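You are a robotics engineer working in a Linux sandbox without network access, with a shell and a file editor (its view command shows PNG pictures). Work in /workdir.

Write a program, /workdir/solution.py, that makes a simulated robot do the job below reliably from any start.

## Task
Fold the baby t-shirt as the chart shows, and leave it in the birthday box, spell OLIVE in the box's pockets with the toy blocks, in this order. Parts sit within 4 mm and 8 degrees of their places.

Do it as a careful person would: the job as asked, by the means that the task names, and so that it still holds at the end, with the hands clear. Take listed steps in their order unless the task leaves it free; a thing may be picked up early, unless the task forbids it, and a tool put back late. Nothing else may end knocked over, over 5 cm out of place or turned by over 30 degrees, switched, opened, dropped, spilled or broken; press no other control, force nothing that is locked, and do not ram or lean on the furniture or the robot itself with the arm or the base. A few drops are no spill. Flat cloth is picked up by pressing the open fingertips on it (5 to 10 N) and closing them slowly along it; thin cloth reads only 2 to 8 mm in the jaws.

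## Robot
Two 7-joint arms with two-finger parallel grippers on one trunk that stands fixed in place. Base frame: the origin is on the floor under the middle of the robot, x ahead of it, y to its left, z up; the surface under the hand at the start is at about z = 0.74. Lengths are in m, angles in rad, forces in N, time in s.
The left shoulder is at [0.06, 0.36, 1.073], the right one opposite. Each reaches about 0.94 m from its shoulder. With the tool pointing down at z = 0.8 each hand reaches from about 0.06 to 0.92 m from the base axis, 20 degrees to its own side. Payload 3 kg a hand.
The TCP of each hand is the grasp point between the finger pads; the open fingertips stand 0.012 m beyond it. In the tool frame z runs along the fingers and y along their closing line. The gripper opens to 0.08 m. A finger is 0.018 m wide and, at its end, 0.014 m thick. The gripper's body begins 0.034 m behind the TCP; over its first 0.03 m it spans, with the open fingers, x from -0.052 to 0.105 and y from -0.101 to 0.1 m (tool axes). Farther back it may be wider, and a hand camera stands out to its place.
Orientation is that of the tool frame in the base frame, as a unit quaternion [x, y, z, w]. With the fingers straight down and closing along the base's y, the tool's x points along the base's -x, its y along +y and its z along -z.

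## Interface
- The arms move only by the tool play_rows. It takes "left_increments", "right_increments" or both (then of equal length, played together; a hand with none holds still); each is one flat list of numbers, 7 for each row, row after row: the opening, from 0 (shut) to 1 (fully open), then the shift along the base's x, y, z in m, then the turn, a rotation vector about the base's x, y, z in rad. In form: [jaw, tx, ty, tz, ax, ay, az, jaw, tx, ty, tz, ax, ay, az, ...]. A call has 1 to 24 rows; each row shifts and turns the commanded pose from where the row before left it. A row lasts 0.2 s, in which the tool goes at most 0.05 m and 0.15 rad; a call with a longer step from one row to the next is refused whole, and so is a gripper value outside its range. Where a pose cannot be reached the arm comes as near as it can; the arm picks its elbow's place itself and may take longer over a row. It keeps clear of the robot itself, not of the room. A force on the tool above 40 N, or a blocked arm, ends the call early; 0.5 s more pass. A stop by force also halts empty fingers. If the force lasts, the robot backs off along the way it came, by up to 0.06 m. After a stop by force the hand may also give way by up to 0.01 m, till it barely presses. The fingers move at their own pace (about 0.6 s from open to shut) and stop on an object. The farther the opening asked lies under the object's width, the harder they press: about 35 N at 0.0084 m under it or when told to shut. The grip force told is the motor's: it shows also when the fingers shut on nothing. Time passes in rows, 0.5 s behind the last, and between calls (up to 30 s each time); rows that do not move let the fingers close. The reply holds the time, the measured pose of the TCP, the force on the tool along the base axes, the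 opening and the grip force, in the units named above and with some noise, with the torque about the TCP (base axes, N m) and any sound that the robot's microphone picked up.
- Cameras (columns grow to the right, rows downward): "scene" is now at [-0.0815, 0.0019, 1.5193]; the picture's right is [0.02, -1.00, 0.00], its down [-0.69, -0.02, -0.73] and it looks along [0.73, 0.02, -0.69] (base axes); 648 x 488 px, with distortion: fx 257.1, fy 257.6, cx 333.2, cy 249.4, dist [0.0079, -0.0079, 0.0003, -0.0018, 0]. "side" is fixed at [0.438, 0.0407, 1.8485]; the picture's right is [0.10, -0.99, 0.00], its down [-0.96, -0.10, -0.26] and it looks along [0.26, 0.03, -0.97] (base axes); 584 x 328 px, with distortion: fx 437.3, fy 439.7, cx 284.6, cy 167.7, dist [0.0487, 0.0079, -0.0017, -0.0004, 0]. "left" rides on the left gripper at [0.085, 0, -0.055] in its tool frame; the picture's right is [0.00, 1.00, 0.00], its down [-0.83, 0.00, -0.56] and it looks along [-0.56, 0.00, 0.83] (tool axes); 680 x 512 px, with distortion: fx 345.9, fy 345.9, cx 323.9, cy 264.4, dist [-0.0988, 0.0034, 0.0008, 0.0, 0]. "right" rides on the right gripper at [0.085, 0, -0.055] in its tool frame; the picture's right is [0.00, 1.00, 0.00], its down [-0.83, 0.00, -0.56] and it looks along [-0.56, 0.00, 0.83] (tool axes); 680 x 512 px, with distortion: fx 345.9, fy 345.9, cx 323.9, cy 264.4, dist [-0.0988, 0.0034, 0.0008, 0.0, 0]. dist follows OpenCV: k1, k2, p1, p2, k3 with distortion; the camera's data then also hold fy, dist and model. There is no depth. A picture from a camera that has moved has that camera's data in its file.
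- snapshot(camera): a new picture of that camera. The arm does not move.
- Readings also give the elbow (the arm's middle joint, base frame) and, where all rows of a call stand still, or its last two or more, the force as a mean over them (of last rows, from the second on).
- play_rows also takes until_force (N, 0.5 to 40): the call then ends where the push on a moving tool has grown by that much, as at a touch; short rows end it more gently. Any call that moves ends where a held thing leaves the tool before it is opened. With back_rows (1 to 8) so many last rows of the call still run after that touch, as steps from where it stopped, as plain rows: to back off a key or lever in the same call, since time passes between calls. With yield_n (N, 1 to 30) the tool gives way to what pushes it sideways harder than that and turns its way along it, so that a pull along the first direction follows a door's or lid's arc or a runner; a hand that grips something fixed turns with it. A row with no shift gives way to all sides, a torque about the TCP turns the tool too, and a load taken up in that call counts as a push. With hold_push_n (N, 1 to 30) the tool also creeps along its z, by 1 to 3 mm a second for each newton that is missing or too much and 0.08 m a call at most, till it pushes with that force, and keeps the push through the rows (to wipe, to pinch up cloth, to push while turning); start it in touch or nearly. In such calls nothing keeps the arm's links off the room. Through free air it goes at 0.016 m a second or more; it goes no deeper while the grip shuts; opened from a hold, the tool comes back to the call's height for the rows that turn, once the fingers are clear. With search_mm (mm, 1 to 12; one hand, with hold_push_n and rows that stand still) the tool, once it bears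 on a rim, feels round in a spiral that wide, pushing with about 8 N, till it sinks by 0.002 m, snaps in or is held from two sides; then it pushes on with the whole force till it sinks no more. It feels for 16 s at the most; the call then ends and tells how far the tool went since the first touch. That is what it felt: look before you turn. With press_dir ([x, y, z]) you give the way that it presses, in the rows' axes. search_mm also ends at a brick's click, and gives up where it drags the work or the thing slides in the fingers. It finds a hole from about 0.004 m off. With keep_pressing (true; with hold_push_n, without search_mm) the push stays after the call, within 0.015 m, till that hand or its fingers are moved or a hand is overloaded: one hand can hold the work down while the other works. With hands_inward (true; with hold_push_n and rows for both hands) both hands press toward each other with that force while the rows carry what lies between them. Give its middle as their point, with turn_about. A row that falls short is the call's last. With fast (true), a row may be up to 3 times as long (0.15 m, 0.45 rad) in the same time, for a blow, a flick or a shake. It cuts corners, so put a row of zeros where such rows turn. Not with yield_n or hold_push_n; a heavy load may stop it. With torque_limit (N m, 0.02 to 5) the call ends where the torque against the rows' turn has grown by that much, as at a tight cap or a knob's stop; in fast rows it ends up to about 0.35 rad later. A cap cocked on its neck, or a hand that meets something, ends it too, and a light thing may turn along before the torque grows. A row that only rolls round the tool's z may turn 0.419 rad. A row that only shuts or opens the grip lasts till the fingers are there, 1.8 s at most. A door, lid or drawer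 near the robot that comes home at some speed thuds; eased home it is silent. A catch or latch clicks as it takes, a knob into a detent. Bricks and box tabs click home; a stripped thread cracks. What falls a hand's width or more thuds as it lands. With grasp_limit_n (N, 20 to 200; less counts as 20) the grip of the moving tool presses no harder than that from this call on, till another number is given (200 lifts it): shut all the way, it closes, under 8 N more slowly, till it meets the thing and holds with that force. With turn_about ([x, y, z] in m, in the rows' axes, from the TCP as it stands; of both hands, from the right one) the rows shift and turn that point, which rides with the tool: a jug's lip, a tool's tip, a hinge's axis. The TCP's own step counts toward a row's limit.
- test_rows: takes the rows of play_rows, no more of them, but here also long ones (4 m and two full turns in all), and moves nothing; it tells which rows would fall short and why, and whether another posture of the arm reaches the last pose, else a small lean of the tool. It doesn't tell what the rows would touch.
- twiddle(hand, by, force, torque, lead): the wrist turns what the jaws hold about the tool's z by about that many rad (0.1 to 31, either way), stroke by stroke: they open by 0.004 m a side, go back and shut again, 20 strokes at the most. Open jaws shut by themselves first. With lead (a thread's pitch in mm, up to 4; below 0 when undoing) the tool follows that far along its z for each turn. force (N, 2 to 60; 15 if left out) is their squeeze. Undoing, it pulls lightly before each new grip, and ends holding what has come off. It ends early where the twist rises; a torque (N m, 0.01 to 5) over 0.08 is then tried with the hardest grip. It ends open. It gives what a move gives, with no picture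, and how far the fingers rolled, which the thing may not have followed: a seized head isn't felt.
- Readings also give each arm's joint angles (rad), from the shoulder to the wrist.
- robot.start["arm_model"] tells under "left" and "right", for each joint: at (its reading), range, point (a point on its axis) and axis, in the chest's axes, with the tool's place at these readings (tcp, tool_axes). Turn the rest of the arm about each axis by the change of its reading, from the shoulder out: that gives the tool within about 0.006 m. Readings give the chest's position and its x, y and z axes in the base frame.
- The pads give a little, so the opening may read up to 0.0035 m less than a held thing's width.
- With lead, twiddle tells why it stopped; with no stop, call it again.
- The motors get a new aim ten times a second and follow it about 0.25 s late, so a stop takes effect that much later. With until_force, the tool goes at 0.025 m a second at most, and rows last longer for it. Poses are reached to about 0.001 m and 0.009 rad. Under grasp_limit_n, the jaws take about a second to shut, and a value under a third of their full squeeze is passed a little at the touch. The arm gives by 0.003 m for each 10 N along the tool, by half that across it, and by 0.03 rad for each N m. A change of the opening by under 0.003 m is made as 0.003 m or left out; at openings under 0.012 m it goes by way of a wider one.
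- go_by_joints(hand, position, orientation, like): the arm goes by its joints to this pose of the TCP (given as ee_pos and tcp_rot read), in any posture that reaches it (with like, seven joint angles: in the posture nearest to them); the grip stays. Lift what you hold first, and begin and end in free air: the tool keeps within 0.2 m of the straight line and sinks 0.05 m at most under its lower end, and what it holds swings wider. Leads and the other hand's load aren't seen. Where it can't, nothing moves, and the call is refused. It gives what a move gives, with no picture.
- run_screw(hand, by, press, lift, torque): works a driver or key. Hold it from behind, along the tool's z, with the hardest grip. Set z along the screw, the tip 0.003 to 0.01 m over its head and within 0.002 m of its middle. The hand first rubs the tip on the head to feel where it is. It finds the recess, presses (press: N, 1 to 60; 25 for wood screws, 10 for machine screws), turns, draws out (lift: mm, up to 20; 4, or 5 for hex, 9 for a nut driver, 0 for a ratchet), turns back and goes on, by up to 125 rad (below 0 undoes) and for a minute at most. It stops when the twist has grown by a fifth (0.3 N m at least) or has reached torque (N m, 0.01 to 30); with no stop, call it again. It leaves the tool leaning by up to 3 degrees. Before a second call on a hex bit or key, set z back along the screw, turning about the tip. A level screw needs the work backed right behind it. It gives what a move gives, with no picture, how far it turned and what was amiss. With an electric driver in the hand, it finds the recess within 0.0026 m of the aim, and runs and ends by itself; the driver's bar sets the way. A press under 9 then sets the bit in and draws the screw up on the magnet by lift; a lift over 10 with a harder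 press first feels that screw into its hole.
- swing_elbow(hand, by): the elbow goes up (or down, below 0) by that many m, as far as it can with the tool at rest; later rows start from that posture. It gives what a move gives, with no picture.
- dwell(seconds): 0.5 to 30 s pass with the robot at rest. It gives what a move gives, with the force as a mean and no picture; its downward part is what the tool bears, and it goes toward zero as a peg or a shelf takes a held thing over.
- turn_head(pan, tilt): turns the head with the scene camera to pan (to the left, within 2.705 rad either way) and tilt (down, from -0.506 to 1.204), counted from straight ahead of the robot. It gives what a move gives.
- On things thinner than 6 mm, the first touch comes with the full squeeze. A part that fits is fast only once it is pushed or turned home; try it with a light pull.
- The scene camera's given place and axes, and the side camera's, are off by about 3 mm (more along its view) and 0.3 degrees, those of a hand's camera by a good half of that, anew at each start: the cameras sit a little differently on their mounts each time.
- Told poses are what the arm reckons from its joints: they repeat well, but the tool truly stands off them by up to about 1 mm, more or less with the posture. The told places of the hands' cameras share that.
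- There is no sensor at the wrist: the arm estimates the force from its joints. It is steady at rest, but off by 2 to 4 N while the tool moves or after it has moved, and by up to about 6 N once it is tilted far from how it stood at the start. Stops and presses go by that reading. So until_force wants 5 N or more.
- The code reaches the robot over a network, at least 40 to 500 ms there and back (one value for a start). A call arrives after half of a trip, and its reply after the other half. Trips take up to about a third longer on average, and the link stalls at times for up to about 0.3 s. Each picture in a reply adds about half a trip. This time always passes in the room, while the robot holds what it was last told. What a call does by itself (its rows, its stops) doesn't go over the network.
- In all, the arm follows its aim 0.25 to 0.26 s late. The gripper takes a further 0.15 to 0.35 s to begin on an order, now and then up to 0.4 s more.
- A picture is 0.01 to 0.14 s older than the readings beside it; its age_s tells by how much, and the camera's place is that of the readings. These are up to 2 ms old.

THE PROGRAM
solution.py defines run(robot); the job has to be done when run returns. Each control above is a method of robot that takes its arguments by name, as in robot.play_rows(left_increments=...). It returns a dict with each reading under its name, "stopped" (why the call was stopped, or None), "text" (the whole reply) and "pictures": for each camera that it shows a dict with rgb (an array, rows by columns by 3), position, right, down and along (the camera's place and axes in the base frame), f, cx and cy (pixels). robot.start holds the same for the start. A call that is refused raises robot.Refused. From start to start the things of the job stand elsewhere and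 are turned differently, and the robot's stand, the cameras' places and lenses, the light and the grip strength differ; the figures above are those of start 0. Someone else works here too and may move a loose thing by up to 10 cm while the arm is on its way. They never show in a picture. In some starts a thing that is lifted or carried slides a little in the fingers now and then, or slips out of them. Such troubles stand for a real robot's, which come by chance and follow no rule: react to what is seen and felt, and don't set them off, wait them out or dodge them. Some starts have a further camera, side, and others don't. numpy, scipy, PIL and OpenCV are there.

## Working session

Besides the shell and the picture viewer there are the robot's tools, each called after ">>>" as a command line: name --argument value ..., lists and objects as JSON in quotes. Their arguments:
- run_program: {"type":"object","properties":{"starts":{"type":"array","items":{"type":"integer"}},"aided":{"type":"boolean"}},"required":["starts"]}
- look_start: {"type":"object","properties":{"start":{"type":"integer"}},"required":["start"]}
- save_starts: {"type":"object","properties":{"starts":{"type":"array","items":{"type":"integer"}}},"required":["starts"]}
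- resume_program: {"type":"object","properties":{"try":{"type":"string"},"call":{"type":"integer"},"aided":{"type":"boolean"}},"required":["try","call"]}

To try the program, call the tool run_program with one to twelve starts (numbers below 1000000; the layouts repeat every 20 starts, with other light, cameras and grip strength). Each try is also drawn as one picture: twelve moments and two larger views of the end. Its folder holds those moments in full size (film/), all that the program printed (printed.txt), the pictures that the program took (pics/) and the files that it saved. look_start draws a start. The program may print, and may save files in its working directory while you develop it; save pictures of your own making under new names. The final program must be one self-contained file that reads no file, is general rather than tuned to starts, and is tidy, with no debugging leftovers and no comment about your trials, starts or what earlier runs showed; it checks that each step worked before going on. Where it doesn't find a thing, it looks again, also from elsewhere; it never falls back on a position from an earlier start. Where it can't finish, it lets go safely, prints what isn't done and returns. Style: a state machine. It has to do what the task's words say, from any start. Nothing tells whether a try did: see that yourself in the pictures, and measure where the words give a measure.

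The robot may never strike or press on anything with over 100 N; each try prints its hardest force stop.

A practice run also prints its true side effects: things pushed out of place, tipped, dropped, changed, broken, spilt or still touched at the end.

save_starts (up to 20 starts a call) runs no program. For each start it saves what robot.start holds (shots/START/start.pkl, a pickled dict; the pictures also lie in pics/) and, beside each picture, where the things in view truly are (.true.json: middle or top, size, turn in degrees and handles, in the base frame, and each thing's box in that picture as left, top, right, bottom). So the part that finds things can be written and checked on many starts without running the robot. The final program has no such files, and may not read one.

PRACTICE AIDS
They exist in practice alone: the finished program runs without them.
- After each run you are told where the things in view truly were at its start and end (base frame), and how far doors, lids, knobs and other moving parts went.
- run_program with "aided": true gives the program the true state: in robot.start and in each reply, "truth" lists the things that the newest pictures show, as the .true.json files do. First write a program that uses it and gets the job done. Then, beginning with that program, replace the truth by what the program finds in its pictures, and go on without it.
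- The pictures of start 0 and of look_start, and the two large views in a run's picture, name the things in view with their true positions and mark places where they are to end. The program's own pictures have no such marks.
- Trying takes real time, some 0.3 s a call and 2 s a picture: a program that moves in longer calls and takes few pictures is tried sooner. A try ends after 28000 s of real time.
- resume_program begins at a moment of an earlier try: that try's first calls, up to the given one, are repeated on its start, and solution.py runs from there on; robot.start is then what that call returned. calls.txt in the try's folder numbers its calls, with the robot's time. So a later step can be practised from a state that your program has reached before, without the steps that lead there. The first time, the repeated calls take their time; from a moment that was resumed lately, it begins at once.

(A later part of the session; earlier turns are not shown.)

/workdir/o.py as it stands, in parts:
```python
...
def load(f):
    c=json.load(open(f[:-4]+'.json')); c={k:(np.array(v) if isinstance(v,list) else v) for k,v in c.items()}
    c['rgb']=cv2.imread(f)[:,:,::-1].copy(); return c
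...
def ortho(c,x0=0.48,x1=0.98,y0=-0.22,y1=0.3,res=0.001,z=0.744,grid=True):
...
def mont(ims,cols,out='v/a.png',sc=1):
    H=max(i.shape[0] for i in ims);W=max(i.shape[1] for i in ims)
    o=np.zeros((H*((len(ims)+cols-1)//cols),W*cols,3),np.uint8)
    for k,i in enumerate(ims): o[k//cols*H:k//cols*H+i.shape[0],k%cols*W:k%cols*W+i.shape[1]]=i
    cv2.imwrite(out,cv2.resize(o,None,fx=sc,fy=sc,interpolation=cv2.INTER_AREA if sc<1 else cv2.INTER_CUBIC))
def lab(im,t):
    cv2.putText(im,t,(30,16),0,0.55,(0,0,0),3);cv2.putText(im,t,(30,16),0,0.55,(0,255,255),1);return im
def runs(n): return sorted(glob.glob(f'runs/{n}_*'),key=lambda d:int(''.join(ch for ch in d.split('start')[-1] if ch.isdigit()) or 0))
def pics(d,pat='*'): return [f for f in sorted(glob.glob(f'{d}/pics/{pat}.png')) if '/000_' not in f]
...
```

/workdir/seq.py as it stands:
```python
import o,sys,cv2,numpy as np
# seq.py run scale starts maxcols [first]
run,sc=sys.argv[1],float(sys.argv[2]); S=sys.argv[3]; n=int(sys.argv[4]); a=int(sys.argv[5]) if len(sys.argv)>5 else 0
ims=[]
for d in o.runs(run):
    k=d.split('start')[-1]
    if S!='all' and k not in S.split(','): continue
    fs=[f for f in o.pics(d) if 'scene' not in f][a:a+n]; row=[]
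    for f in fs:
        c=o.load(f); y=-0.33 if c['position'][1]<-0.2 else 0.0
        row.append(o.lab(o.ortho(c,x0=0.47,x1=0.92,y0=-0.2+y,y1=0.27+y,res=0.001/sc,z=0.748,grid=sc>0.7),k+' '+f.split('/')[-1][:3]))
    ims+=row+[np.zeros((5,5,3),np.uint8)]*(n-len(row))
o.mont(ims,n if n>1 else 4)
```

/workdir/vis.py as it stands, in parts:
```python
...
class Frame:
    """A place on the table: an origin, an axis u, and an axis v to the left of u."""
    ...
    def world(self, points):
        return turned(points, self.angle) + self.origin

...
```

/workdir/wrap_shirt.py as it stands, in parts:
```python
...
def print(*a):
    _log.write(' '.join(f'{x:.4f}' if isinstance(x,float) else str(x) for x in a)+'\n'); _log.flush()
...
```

View /workdir/v/a.png

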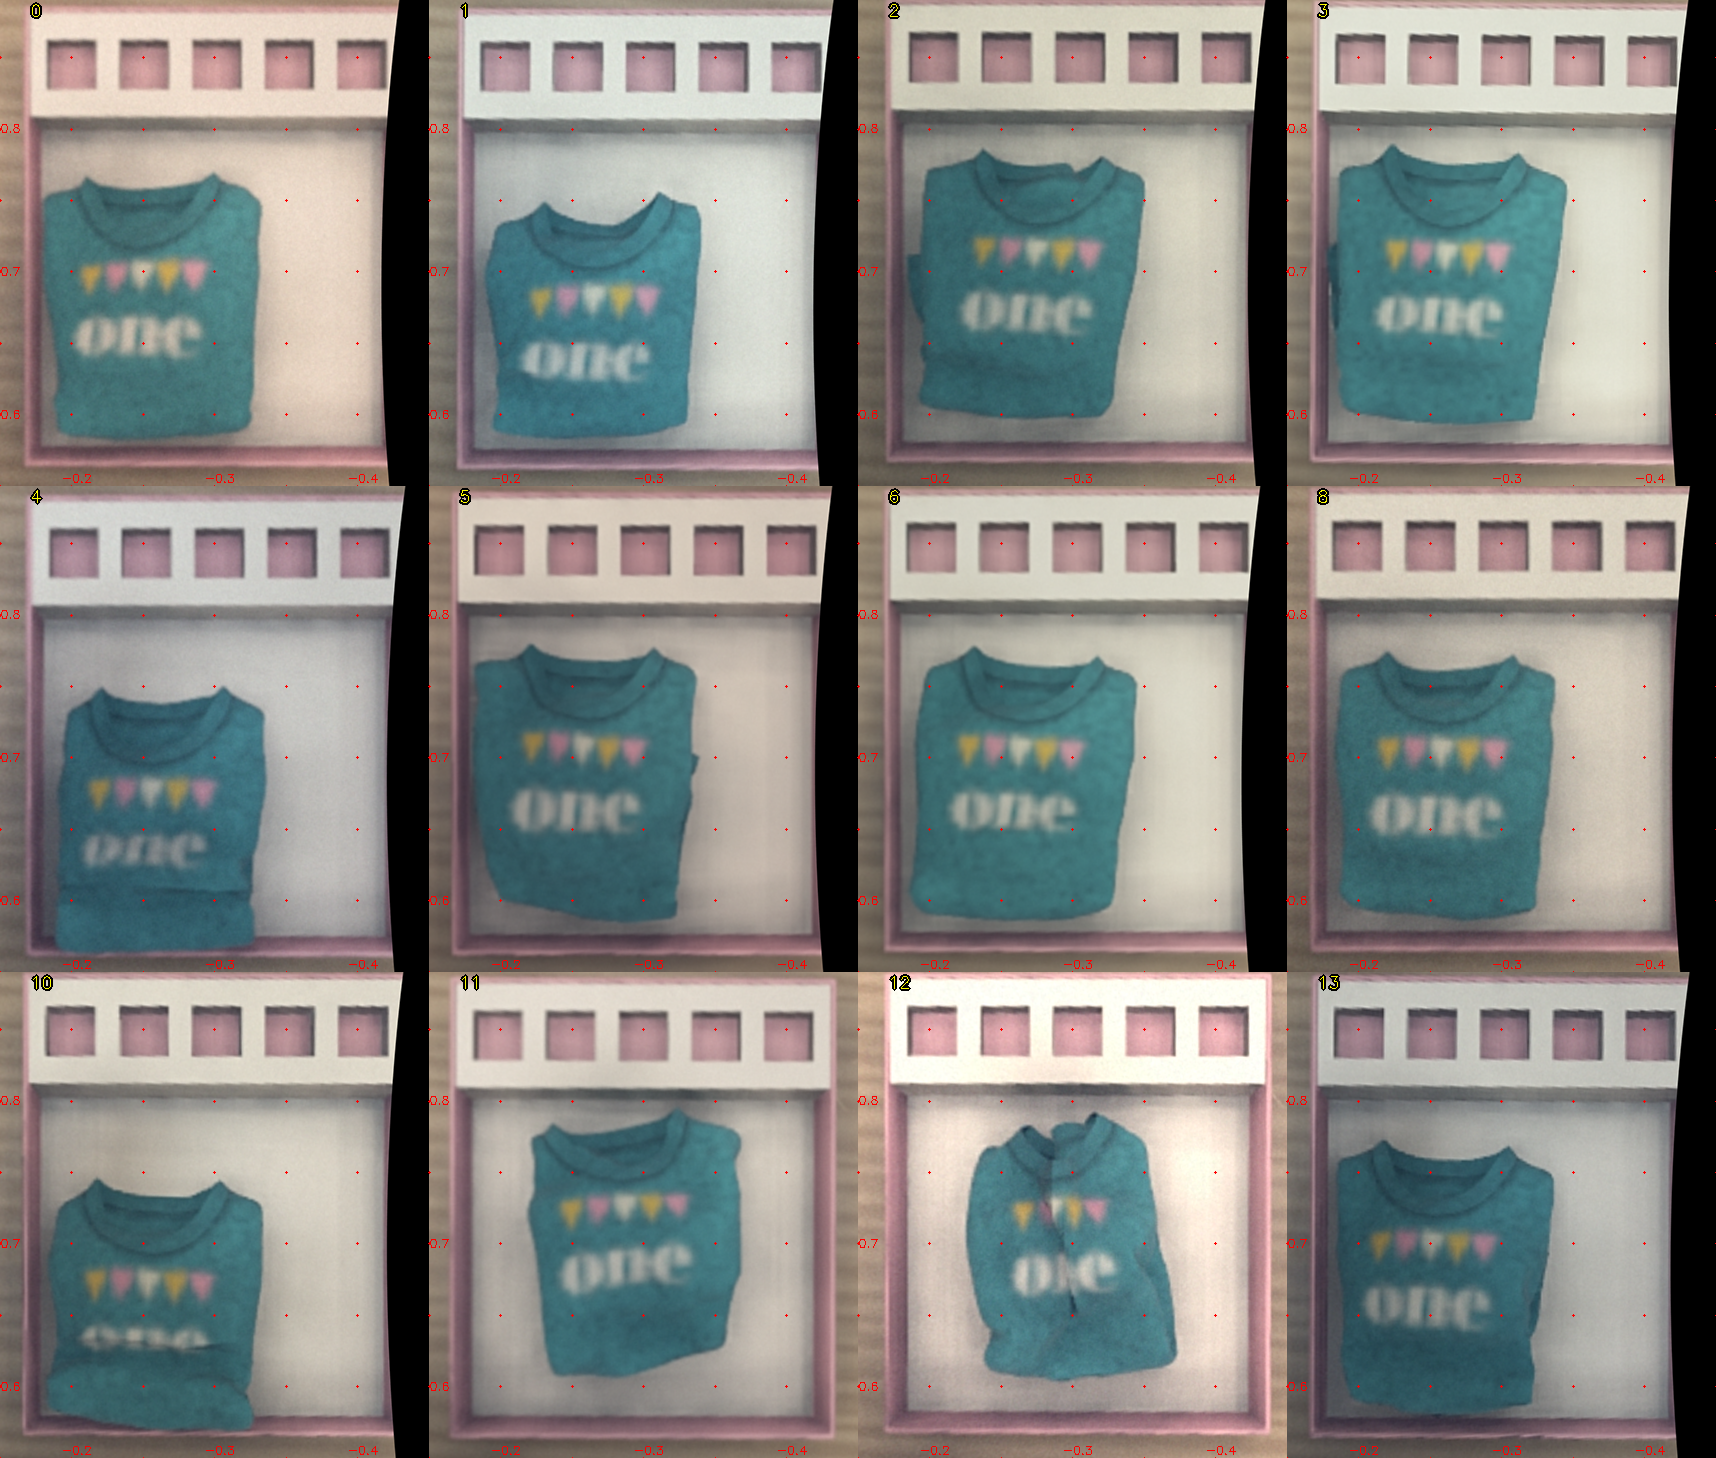

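```bash
cd /workdir && cat > lg.py <<'E'
import sys,re,o
# lg.py run starts regex
run,S,pat=sys.argv[1:4]
for d in o.runs(run):
    k=d.split('start')[-1]
    if S!='all' and k not in S.split(','): continue
    print('==',k)
    for l in open(d+'/log.txt'):
        if re.search(pat,l):
            l=l.replace('array','').replace('np.float64',''); l=re.sub(r'(\d\.\d{3})\d+',r'\1',l); l=re.sub(r'\s+',' ',l); print(' ',l[:230])
E
python3 lg.py 013 all 'exp|far corner|far fold|band|STOP|missed|short|Trace'
```

```text
== 0
  exp 0 {'WAY': 'N', 'TIDY': 'pps'} 
   far corner [0.131 0.118 0.111 0.111 ] 
   far corner [0.129 0.121 0.130 0.135] 
   far fold [0.074 0.061 0.048 0.036 0.026 0.020] 
   far fold [0.083 0.073 0.058 0.044 0.032 0.026] 
   band [0.712 0.026] 87.491 length 0.343 widths [0.152 0.144 0.131 0.118 0.118 0.117] 
   a hand fell short of its pose 
   band [0.647 0.053] 163.986 length 0.340 widths [0.158 0.145 0.133 0.123 0.119 0.119] 
   band [0.623 0.058] 165.293 length 0.177 widths [0.153 0.150 0.146 0.140 0.135 0.137] 
== 1
  exp 1 {'WAY': 'N', 'TIDY': 'spp'} 
   far corner [0.131 0.124 0.125 0.121] 
   far fold [0.067 0.061 0.052 0.043 0.036 0.025] 
   far fold [0.089 0.082 0.067 0.054 0.042 0.028] 
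   far fold [0.092 0.085 0.070 0.055 0.043 0.029 ] 
   band [0.716 0.044] 86.274 length 0.332 widths [0.148 0.139 0.128 0.116 0.117 0.073] 
   a hand fell short of its pose 
   band [0.648 0.057] 164.855 length 0.332 widths [0.153 0.143 0.133 0.121 0.120 0.085] 
   band [0.621 0.066] 167.921 length 0.167 widths [0.149 0.147 0.146 0.140 0.135 0.134] 
== 2
  exp 2 {'WAY': 'N', 'TIDY': 'ddp'} 
   far corner [0.130 0.119 0.120 0.123] 
   far fold [0.079 0.069 0.058 0.050 0.035 0.031] 
   far fold [0.088 0.081 0.068 0.058 0.040 0.037] 
   band [0.722 0.046] 87.867 length 0.342 widths [0.145 0.138 0.129 0.121 0.113 0.117] 
   STOP stopped in row 1 (left hand): the arm was blocked (arm near the other arm); the commanded pose is now the measured one 
   a hand fell short of its pose 
   band [0.655 0.066] 162.534 length 0.334 widths [0.150 0.143 0.135 0.128 0.124 0.118] 
   band [0.623 0.065] 167.702 length 0.186 widths [0.147 0.146 0.142 0.136 0.135 0.135] 
== 3
  exp 3 {'WAY': 'N', 'TIDY': 'pds', 'FOLD_INSET': 0.006, 'FOLD_OPENING': 0.35} 
   far corner [0.131 0.126 0.125 0.124] 
   far fold [0.072 0.066 0.061 0.060 0.060 0.063] 
   far fold [0.081 0.076 0.069 0.067 0.067 0.066 ] 
   band [0.719 0.033] 91.360 length 0.344 widths [0.144 0.141 0.136 0.139 0.140 0.139] 
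   a hand fell short of its pose 
   band [0.646 0.048] 164.005 length 0.327 widths [0.148 0.141 0.137 0.140 0.140 0.143] 
   band [0.616 0.061] 164.412 length 0.186 widths [0.145 0.148 0.145 0.142 0.140 0.14 ] 
== 4
  exp 4 {'WAY': 'N', 'TIDY': 'sdp', 'FOLD_INSET': 0.018, 'FOLD_OPENING': 0.6} 
   far corner [0.129 0.126 0.125 0.124] 
   far fold [0.074 0.069 0.063 0.060 0.054 0.049] 
   far fold [0.081 0.077 0.070 0.064 0.059 0.053] 
   band [0.725 0.035 ] 89.035 length 0.347 widths [0.143 0.141 0.136 0.133 0.131 0.130] 
   a hand fell short of its pose 
   band [0.652 0.050] 164.470 length 0.344 widths [0.146 0.142 0.136 0.133 0.132 0.131] 
   band [0.625 0.064] 163.166 length 0.188 widths [0.143 0.145 0.142 0.139 0.136 0.138] 
== 5
  exp 5 {'WAY': 'R', 'TIDY': 'pps'} 
   far corner [0.133 0.123 0.112 0.111] 
   far corner [0.130 0.125 0.122 0.132 ] 
   far fold [0.072 0.063 0.056 0.052 0.040 0.039] 
   far fold [0.080 0.075 0.066 0.059 0.050 0.051] 
   band [0.717 0.039] 88.977 length 0.344 widths [0.141 0.137 0.131 0.128 0.125 0.129] 
   band [0.696 0.048 ] 23.081 length 0.341 widths [0.140 0.138 0.132 0.130 0.128 0.135] 
   band [0.703 0.050] 23.741 length 0.177 widths [0.140 0.137 0.14 0.139 0.137 0.137] 
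   band [0.635 0.015] 167.837 length 0.185 widths [0.143 0.141 0.141 0.138 0.136 0.136] 
== 6
  exp 6 {'WAY': 'R', 'TIDY': 'ssp'} 
   far corner [0.130 0.120 0.105 0.105] 
   far corner [0.129 0.126 0.138 0.145] 
   far fold [0.074 0.068 0.062 0.059 0.056 0.047] 
   far fold [0.079 0.075 0.069 0.065 0.062 0.050] 
   band [0.719 0.047] 88.737 length 0.345 widths [0.143 0.140 0.137 0.136 0.135 0.132] 
   band [0.699 0.046] 24.613 length 0.342 widths [0.143 0.142 0.138 0.136 0.140 0.136] 
   band [0.709 0.052] 28.644 length 0.177 widths [0.141 0.142 0.140 0.139 0.138 0.138 ] 
   band [0.633 0.010] 168.809 length 0.182 widths [0.143 0.143 0.141 0.140 0.137 0.137] 
== 8
  exp 8 {'WAY': 'R', 'TIDY': 'dps'} 
   far corner [0.129 0.119 0.112 0.108] 
   far corner [0.130 0.125 0.124 0.130] 
   far fold [0.076 0.068 0.057 0.048 0.034 0.030] 
   far fold [0.083 0.076 0.065 0.054 0.039 0.037] 
   band [0.720 0.041] 87.964 length 0.340 widths [0.143 0.139 0.129 0.120 0.118 0.118] 
   band [0.699 0.047] 23.055 length 0.338 widths [0.142 0.139 0.130 0.121 0.121 0.121] 
   band [0.704 0.052] 24.490 length 0.175 widths [0.141 0.142 0.140 0.136 0.133 0.134] 
   band [0.637 0.009] 169.580 length 0.179 widths [0.144 0.145 0.142 0.138 0.133 0.133 ] 
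== 10
  exp 10 {'WAY': 'R', 'TIDY': 'psd', 'FOLD_INSET': 0.018, 'FOLD_OPENING': 0.6} 
   far corner [0.133 0.125 0.116 0.110] 
   far corner [0.129 0.125 0.123 0.126] 
   far fold [0.070 0.063 0.056 0.051 0.041 0.041] 
   far fold [0.078 0.073 0.064 0.058 0.047 0.047] 
   band [0.717 0.032] 89.853 length 0.345 widths [0.145 0.142 0.134 0.129 0.12 0.125] 
   band [0.700 0.043] 22.692 length 0.343 widths [0.144 0.141 0.134 0.129 0.123 0.124] 
   band [0.707 0.043] 25.490 length 0.174 widths [0.142 0.143 0.142 0.139 0.136 0.14 ] 
   band [0.636 0.007 ] 167.391 length 0.179 widths [0.144 0.145 0.143 0.139 0.135 0.138] 
== 11
  exp 11 {'WAY': 'R1', 'TIDY': 'spd'} 
   far corner [0.129 0.120 0.118 0.126] 
   far fold [0.078 0.067 0.055 0.044 0.038 0.035] 
   far fold [0.084 0.076 0.065 0.054 0.045 0.046] 
   band [0.719 0.038] 85.750 length 0.340 widths [0.147 0.137 0.127 0.119 0.117 0.118] 
   band [0.700 0.044] 23.795 length 0.339 widths [0.146 0.140 0.129 0.120 0.121 0.125] 
   band [0.706 0.050] 25.467 length 0.172 widths [0.144 0.142 0.140 0.135 0.132 0.131] 
== 12
  exp 12 {'WAY': 'R1', 'TIDY': 'dsp', 'FOLD_INSET': 0.02, 'FOLD_OPENING': 0.7} 
   far corner [0.131 0.117 0.118 0.115] 
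   far corner [0.131 0.121 0.125 0.128] 
   far fold [0.078 0.068 0.057 0.048 0.037 0.029 ] 
   far fold [0.089 0.082 0.067 0.058 0.042 0.038] 
   band [0.717 0.034] 88.035 length 0.339 widths [0.146 0.138 0.124 0.117 0.112 0.122] 
   band [0.697 0.040] 23.253 length 0.335 widths [0.148 0.140 0.131 0.120 0.117 0.124 ] 
   a pinch missed the cloth 
   band [0.697 0.040] 23.334 length 0.335 widths [0.148 0.140 0.130 0.12 0.116 0.124] 
   a pinch missed the cloth 
   band [0.697 0.038] 24.172 length 0.332 widths [0.147 0.140 0.132 0.121 0.115 0.118] 
   band [0.703 0.034 ] 23.092 length 0.173 widths [0.146 0.144 0.141 0.136 0.132 0.132] 
== 13
  exp 13 {'WAY': 'N', 'TIDY': 'ppp'} 
   far corner [0.130 0.119 0.120 0.122] 
   far fold [0.076 0.066 0.056 0.049 0.038 0.032] 
   far fold [0.084 0.076 0.064 0.056 0.044 0.043 ] 
   band [0.713 0.045] 87.195 length 0.344 widths [0.150 0.141 0.131 0.123 0.121 0.118] 
   a hand fell short of its pose 
   band [0.648 0.058] 164.159 length 0.339 widths [0.152 0.142 0.133 0.126 0.125 0.119] 
   band [0.620 0.072 ] 164.255 length 0.182 widths [0.149 0.145 0.143 0.137 0.132 0.131] 
```

```bash
cd /workdir && python3 seq.py 013 0.66 0,1,3,6,8 7 1
```

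```text
(no output)
```

View /workdir/v/a.png

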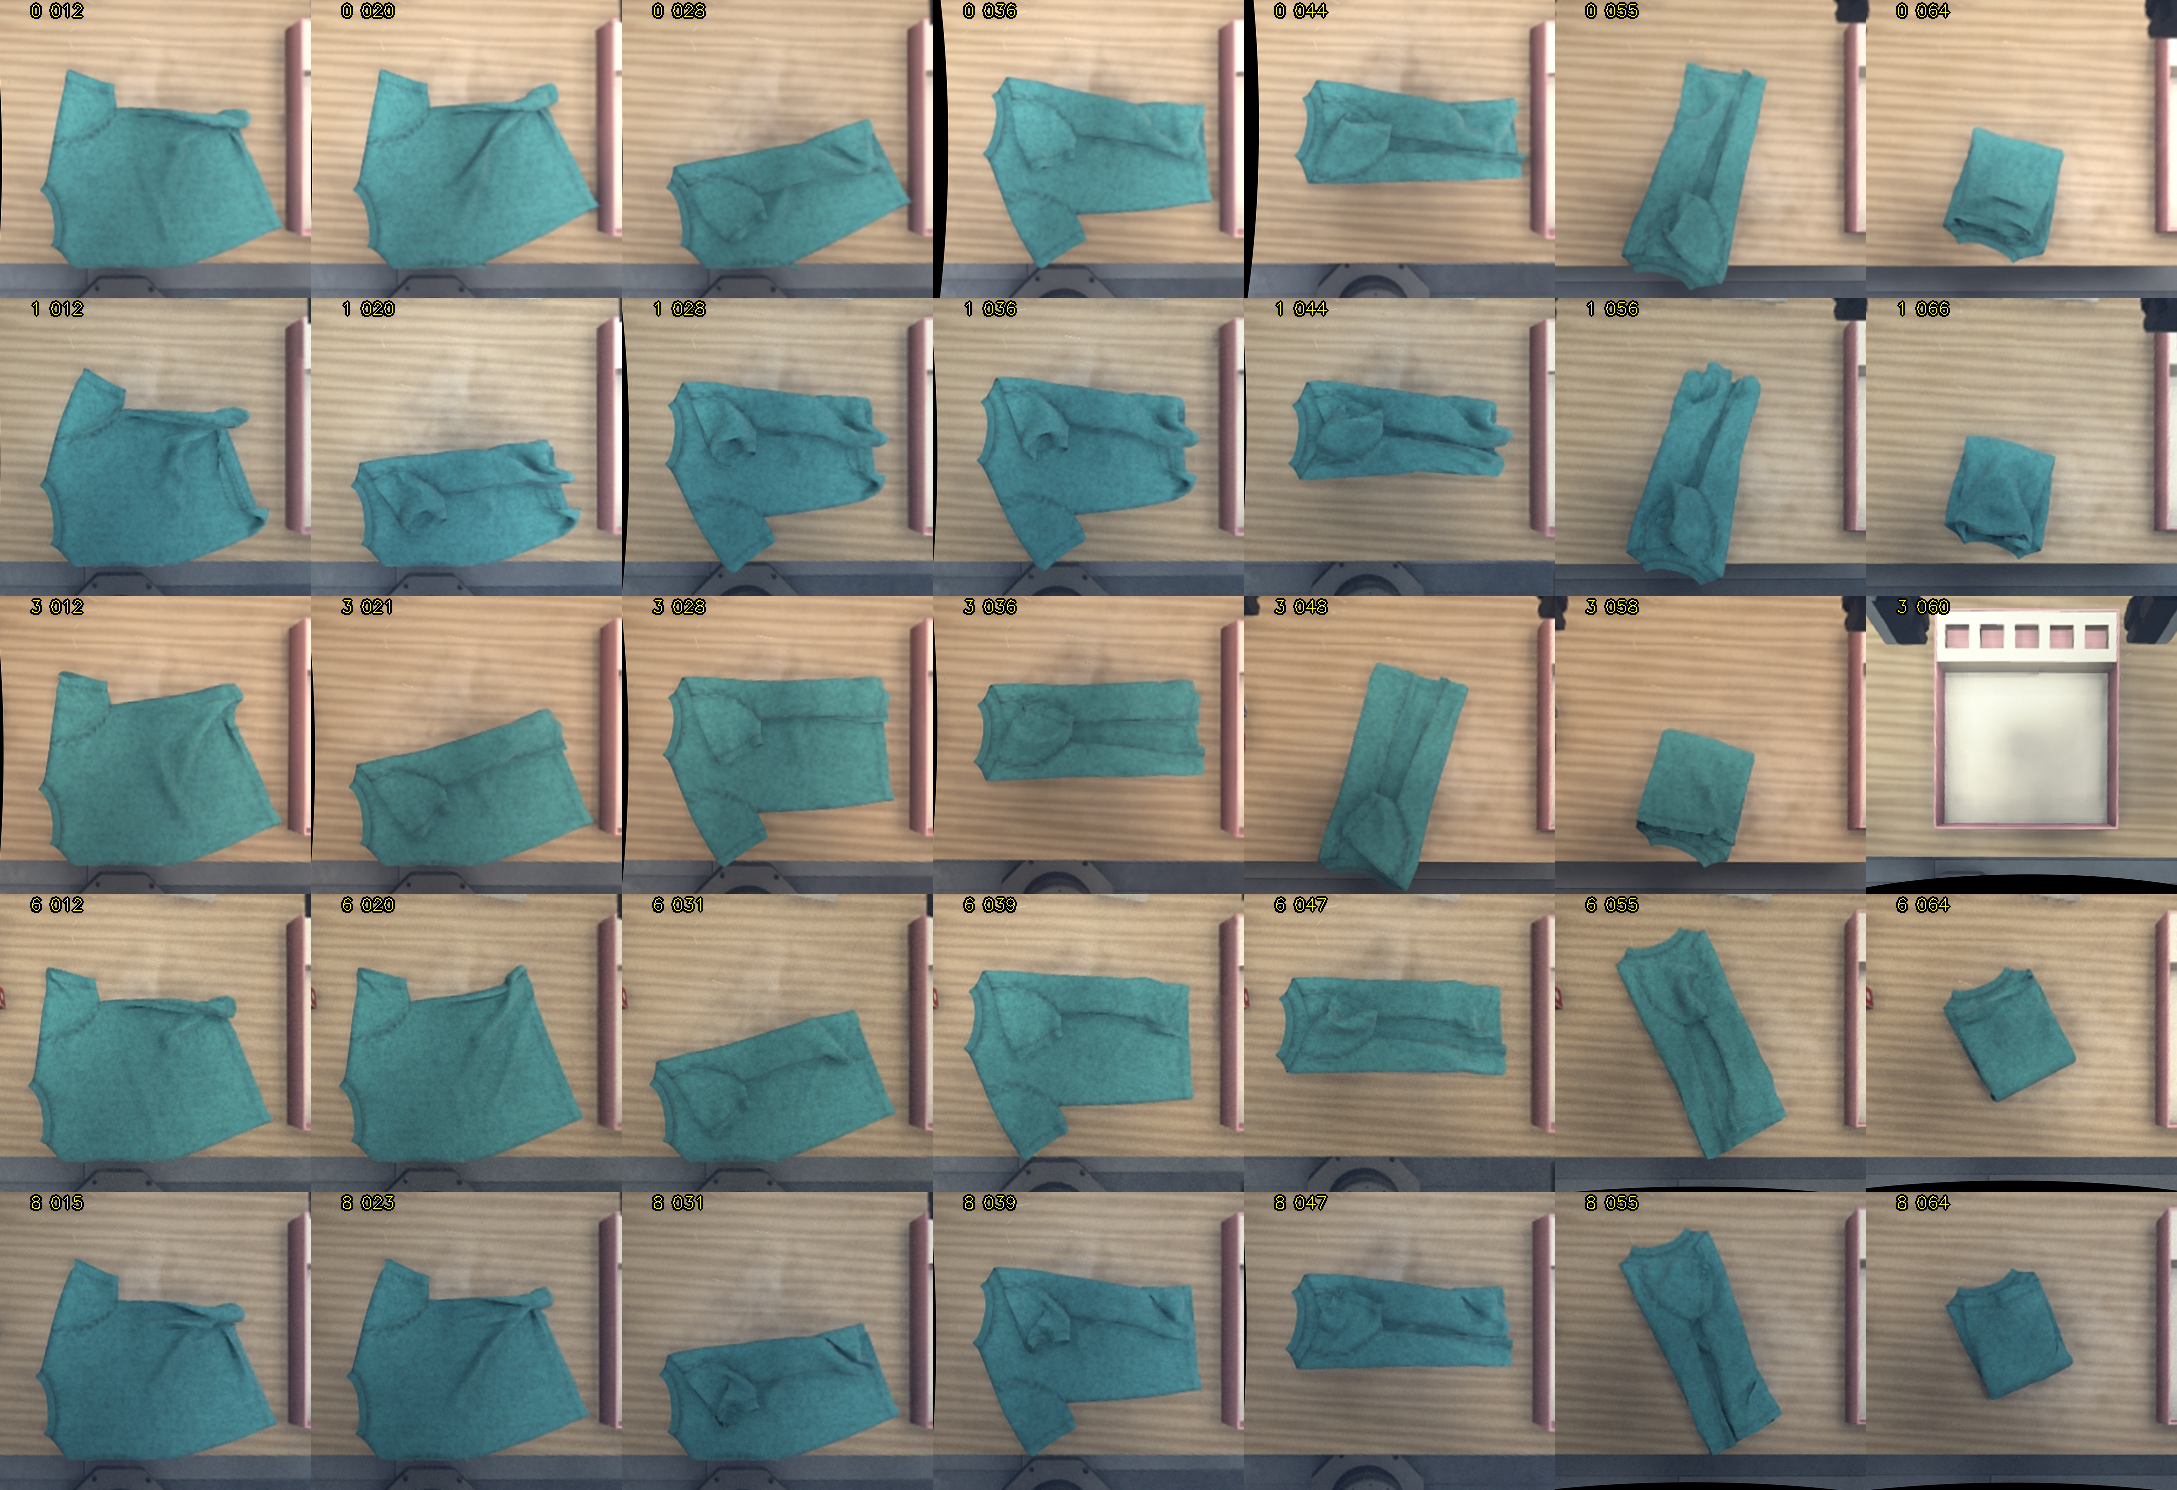

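```bash
cd /workdir && cat > t9.py <<'E'
import o,glob,numpy as np,cv2,vis,re
ims=[]
for k,i in ((0,1),(0,2),(3,1),(6,1),(6,2),(13,1)):
    f=o.pics(f'runs/013_start{k}','*left')[i]
    L=open(f'runs/013_start{k}/log.txt').read()
    m=re.findall(r'flat \[([^\]]*)\] (\S+) (\S+)',L)[i-1]; F=vis.Frame([float(x) for x in m[0].split()],float(m[1]))
    tr=eval(re.findall(r'truth (\{.*\})',L)[i])
    c=o.load(f); res=0.00062
    im=o.ortho(c,x0=0.48,x1=0.86,y0=-0.18,y1=0.24,res=res,z=0.744)
    px=lambda p:(int((0.24-p[1])/res),int((0.86-p[0])/res))
    for p in F.world(vis.SHIRT_EDGE): cv2.circle(im,px(p),1,(0,255,255),-1)
    for p in tr['own_corners']: cv2.circle(im,px(p),4,(0,0,255),1)
    ims.append(o.lab(im,f'{k} {m[1][:5]} {m[2]} z{tr["own_corners"][0][2]}'))
o.mont(ims,3)
E
python3 t9.py; python3 lg.py 013 0,3 'pinch|side|slid|laid|up' | cut -c1-200
```

```text
== 0
   pinch {'left': (([ 0.693, 0.160, 0.756, -89.918, -0.088, 9.816]), 0.001, 35.1), 'right': (([ 0.736, 0.010, 0.756, 89.837, 0.310, -10.227]), 0.003, 34.8)} 
   pinch {'right': (([ 0.75 , -0.097, 0.756, 99.655, 0.249, -0.060]), 0.003, 34.8)} 
   side [0.188 0.127] (0.076, 0.071) 
   pinch {'left': (([ 0.799, 0.135 , 0.754, -78.554, -0.032, 0.322]), 0.002, 35.3), 'right': (([ 0.785, -0.094, 0.755, 101.767, -0.055, -0.250]), 0.003, 35.2)} 
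   slid {'left': ([ 0.780, 0.117, 0.756, -87.893, 0.409, -0.235]), 'right': ([ 0.745, -0.074, 0.756, 91.782, -0.324, -0.005 ])} 
   side [0.189 0.114] [0.079 0.084 ] 
   pinch {'left': (([ 0.534 , 0.086, 0.755, -86.597, 0.083, -0.078]), 0.001, 34.8), 'right': (([ 0.620, -0.130, 0.755 , 93.486, -0.088, 0.240]), 0.002, 35.2)} 
   slid {'left': ([ 0.553, 0.08 , 0.758, -14.704, -0.326, 0.157]), 'right': ([ 0.766, 0.022, 0.758, 165.166, -4.046, -1.784])} 
   pinch {'left': (([ 0.813, 0.059, 0.758, -106.168, -4.368, 10.208]), 0.002, 34.9), 'right': (([ 0.794, -0.042, 0.756, 74.520, -1.830, -7.444]), 0.001, 35.0)} 
   pinch {'left': (([ 0.708, 0.090, 0.762, -104.673, 2.339, 9.917]), 0.006, 35.6), 'right': (([ 0.679, -0.008, 0.761, 75.558, -2.664, -10.051]), 0.005, 35.3)} 
   up {'left': (0.006, 35.2), 'right': (0.005, 35.0)} 
   laid {'left': (([ 0.608, -0.206 , 0.770, -89.835, -15.555, 10.148]), 0.006, 35.2), 'right': (([ 0.607, -0.309, 0.769, 90.164, -15.124, -10.114]), 0.005, 35.3)} 
== 3
   pinch {'left': (([ 0.696 , 0.158, 0.756, -89.756 , -0.345, 9.735]), 0.001, 28.1), 'right': (([ 0.736, 0.007, 0.756 , 90. , 0.081, -9.985]), 0.003, 28.1)} 
   side [0.189 0.116] (0.076, 0.071) 
   pinch {'left': (([ 0.797, 0.151, 0.754, -75.780, -0.140, -0.180]), 0.001, 28.0), 'right': (([ 0.781, -0.080, 0.755, 104.059 , -0. , -0. ]), 0.002, 28.2)} 
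   slid {'left': ([ 0.780, 0.129, 0.756, -88.055, 0.076, 0.244]), 'right': ([ 0.777, -0.060, 0.757, 91.944, -0.153, -0.488])} 
   side [0.193 0.114] [0.076 0.083 ] 
   pinch {'left': (([ 0.529, 0.099 , 0.754, -86.675, -0.569, 0.064]), 0.002, 28.5), 'right': (([ 0.62 , -0.117, 0.755, 93.078, 0.166, -0.157]), 0.002, 27.6)} 
   slid {'left': ([ 0.552, 0.076, 0.759, -15.060, -0.325, 0.158]), 'right': ([ 0.764, 0.018, 0.758, 165.280, -2.978, -1.580])} 
   pinch {'left': (([ 0.804, 0.057, 0.758, -105.662, -2.021, 9.123]), 0.002, 27.8), 'right': (([ 0.779, -0.043, 0.758 , 73.946, -2.164, -7.801]), 0.002, 27.9)} 
   pinch {'left': (([ 0.706, 0.090, 0.761, -105.339, 2.307, 9.841]), 0.004, 28.5), 'right': (([ 0.677, -0.009, 0.762, 74.499 , -2.321, -9.836]), 0.006, 27.7)} 
   up {'left': (0.003, 27.6), 'right': (0.005, 27.9)} 
   laid {'left': (([ 0.609, -0.204, 0.769, -90.246, -15.609, 10.291]), 0.003, 27.8), 'right': (([ 0.608, -0.309, 0.768, 90.246, -14.947, -9.957]), 0.005, 28.4)} 
```

View /workdir/v/a.png

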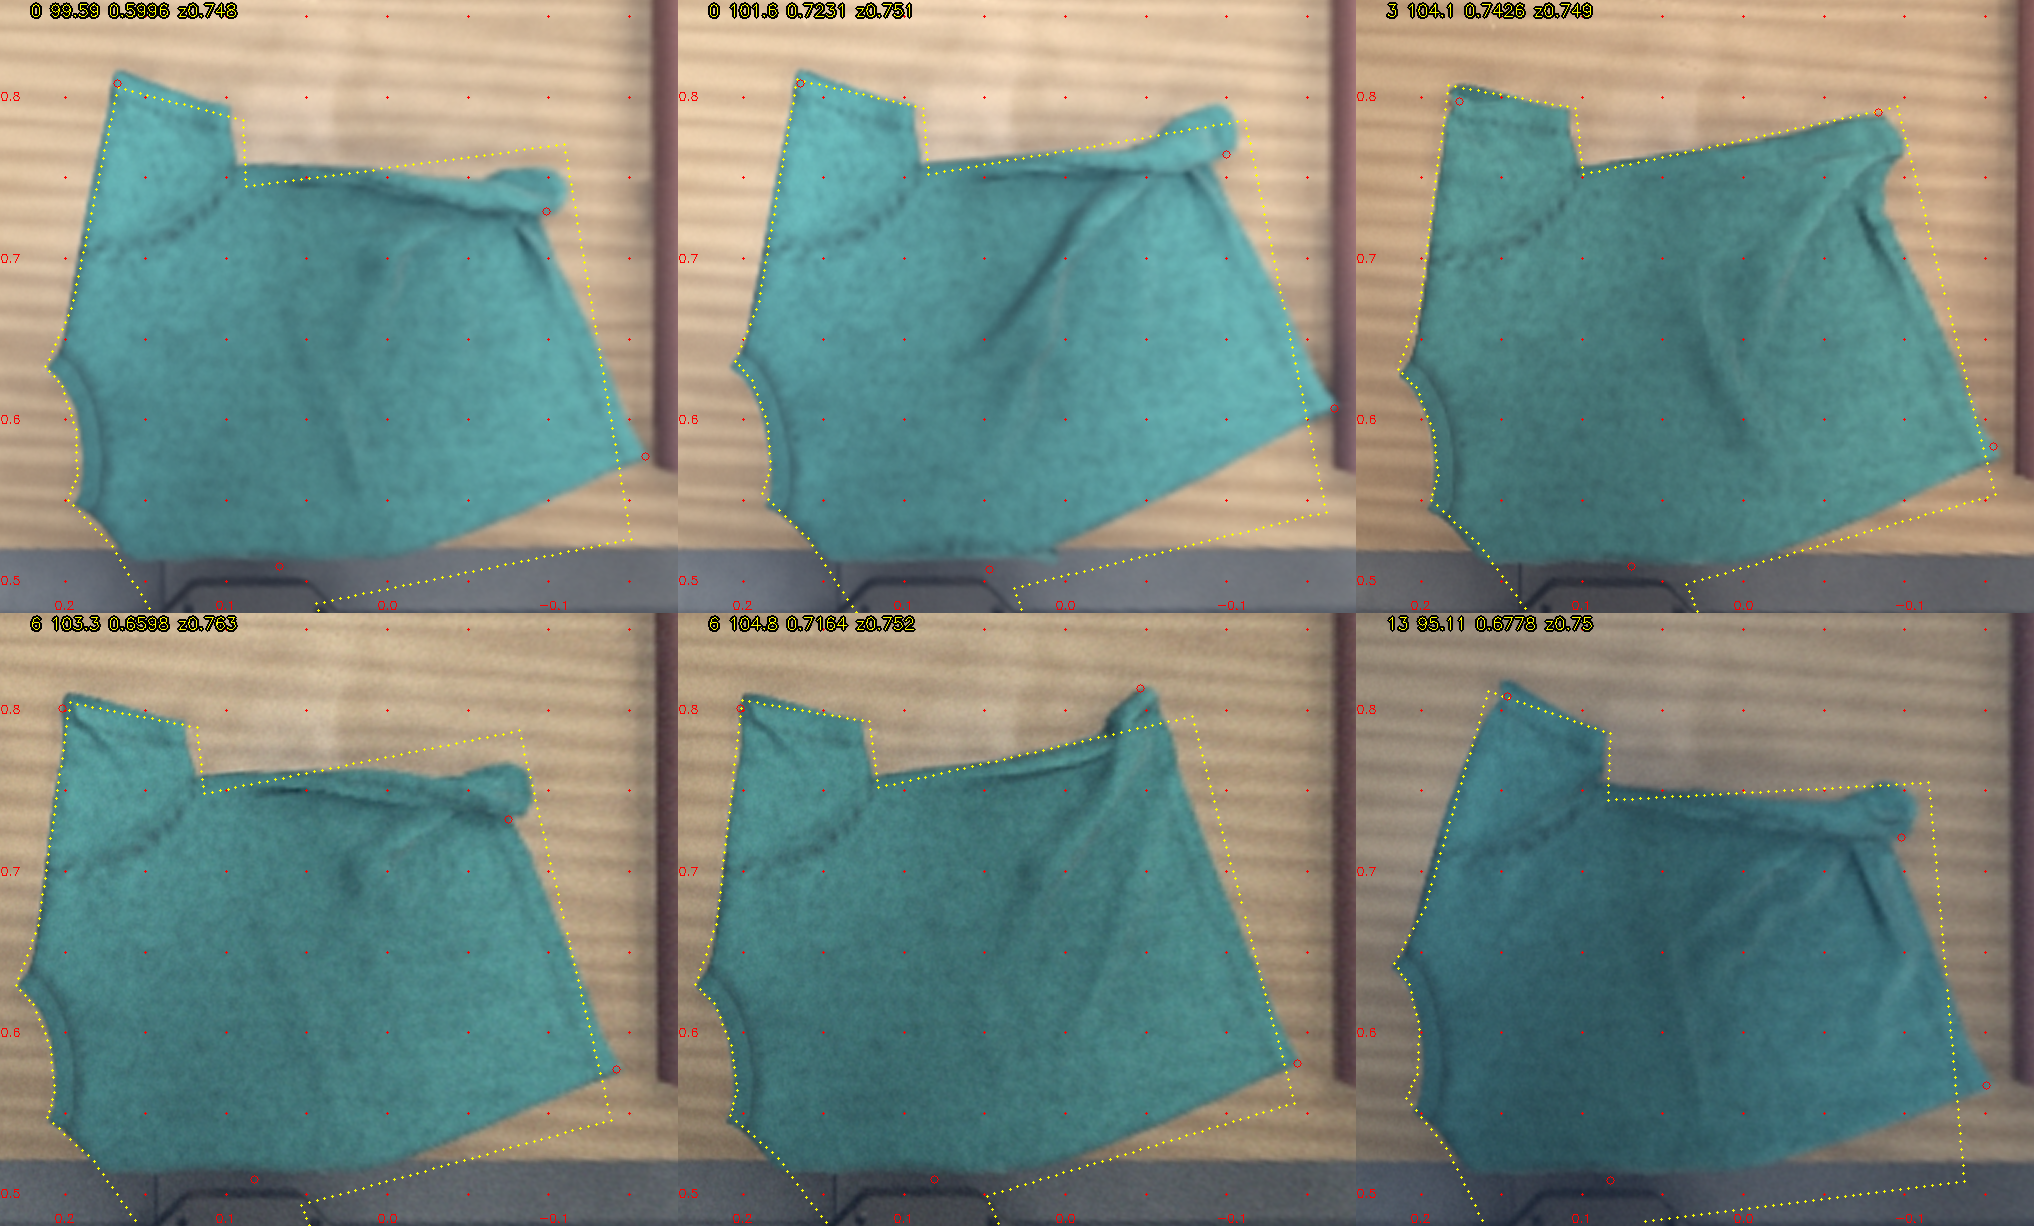

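```bash
cd /workdir && cat > t9.py <<'E'
import pickle,numpy as np,cv2,o,vis
ims=[]
for k in (0,5,10):
    T=pickle.load(open(f'runs/010_start{k}/shots.pkl','rb'))
    t=T[0]; c=t['pic']; c={a:(np.array(b) if isinstance(b,list) else b) for a,b in c.items()}
    for b in t['truth']:
        if 'block' in b['name']:
            x,y,_=b['centre']; ims.append(o.ortho(c,x0=x-0.035,x1=x+0.035,y0=y-0.035,y1=y+0.035,res=0.00035,z=0.772,grid=False))
T=pickle.load(open(f'runs/010_start6/shots.pkl','rb'))+pickle.load(open(f'runs/010_start12/shots.pkl','rb'))+pickle.load(open(f'runs/010_start9/shots.pkl','rb'))
o.mont(ims,5,'v/b.png')
raw=[o.lab(cv2.resize(cv2.rotate(t['pic']['rgb'][:,:,::-1],cv2.ROTATE_180),None,fx=0.5,fy=0.5,interpolation=cv2.INTER_AREA),t['tag']+t['cam']) for t in T if t['tag'] in('hover','held','down','after')][6:18]
o.mont(raw,3,'v/c.png')
a,b=cv2.imread('v/b.png'),cv2.imread('v/c.png'); o.mont([a,b],2)
E
python3 t9.py
```

```text
(no output)
```

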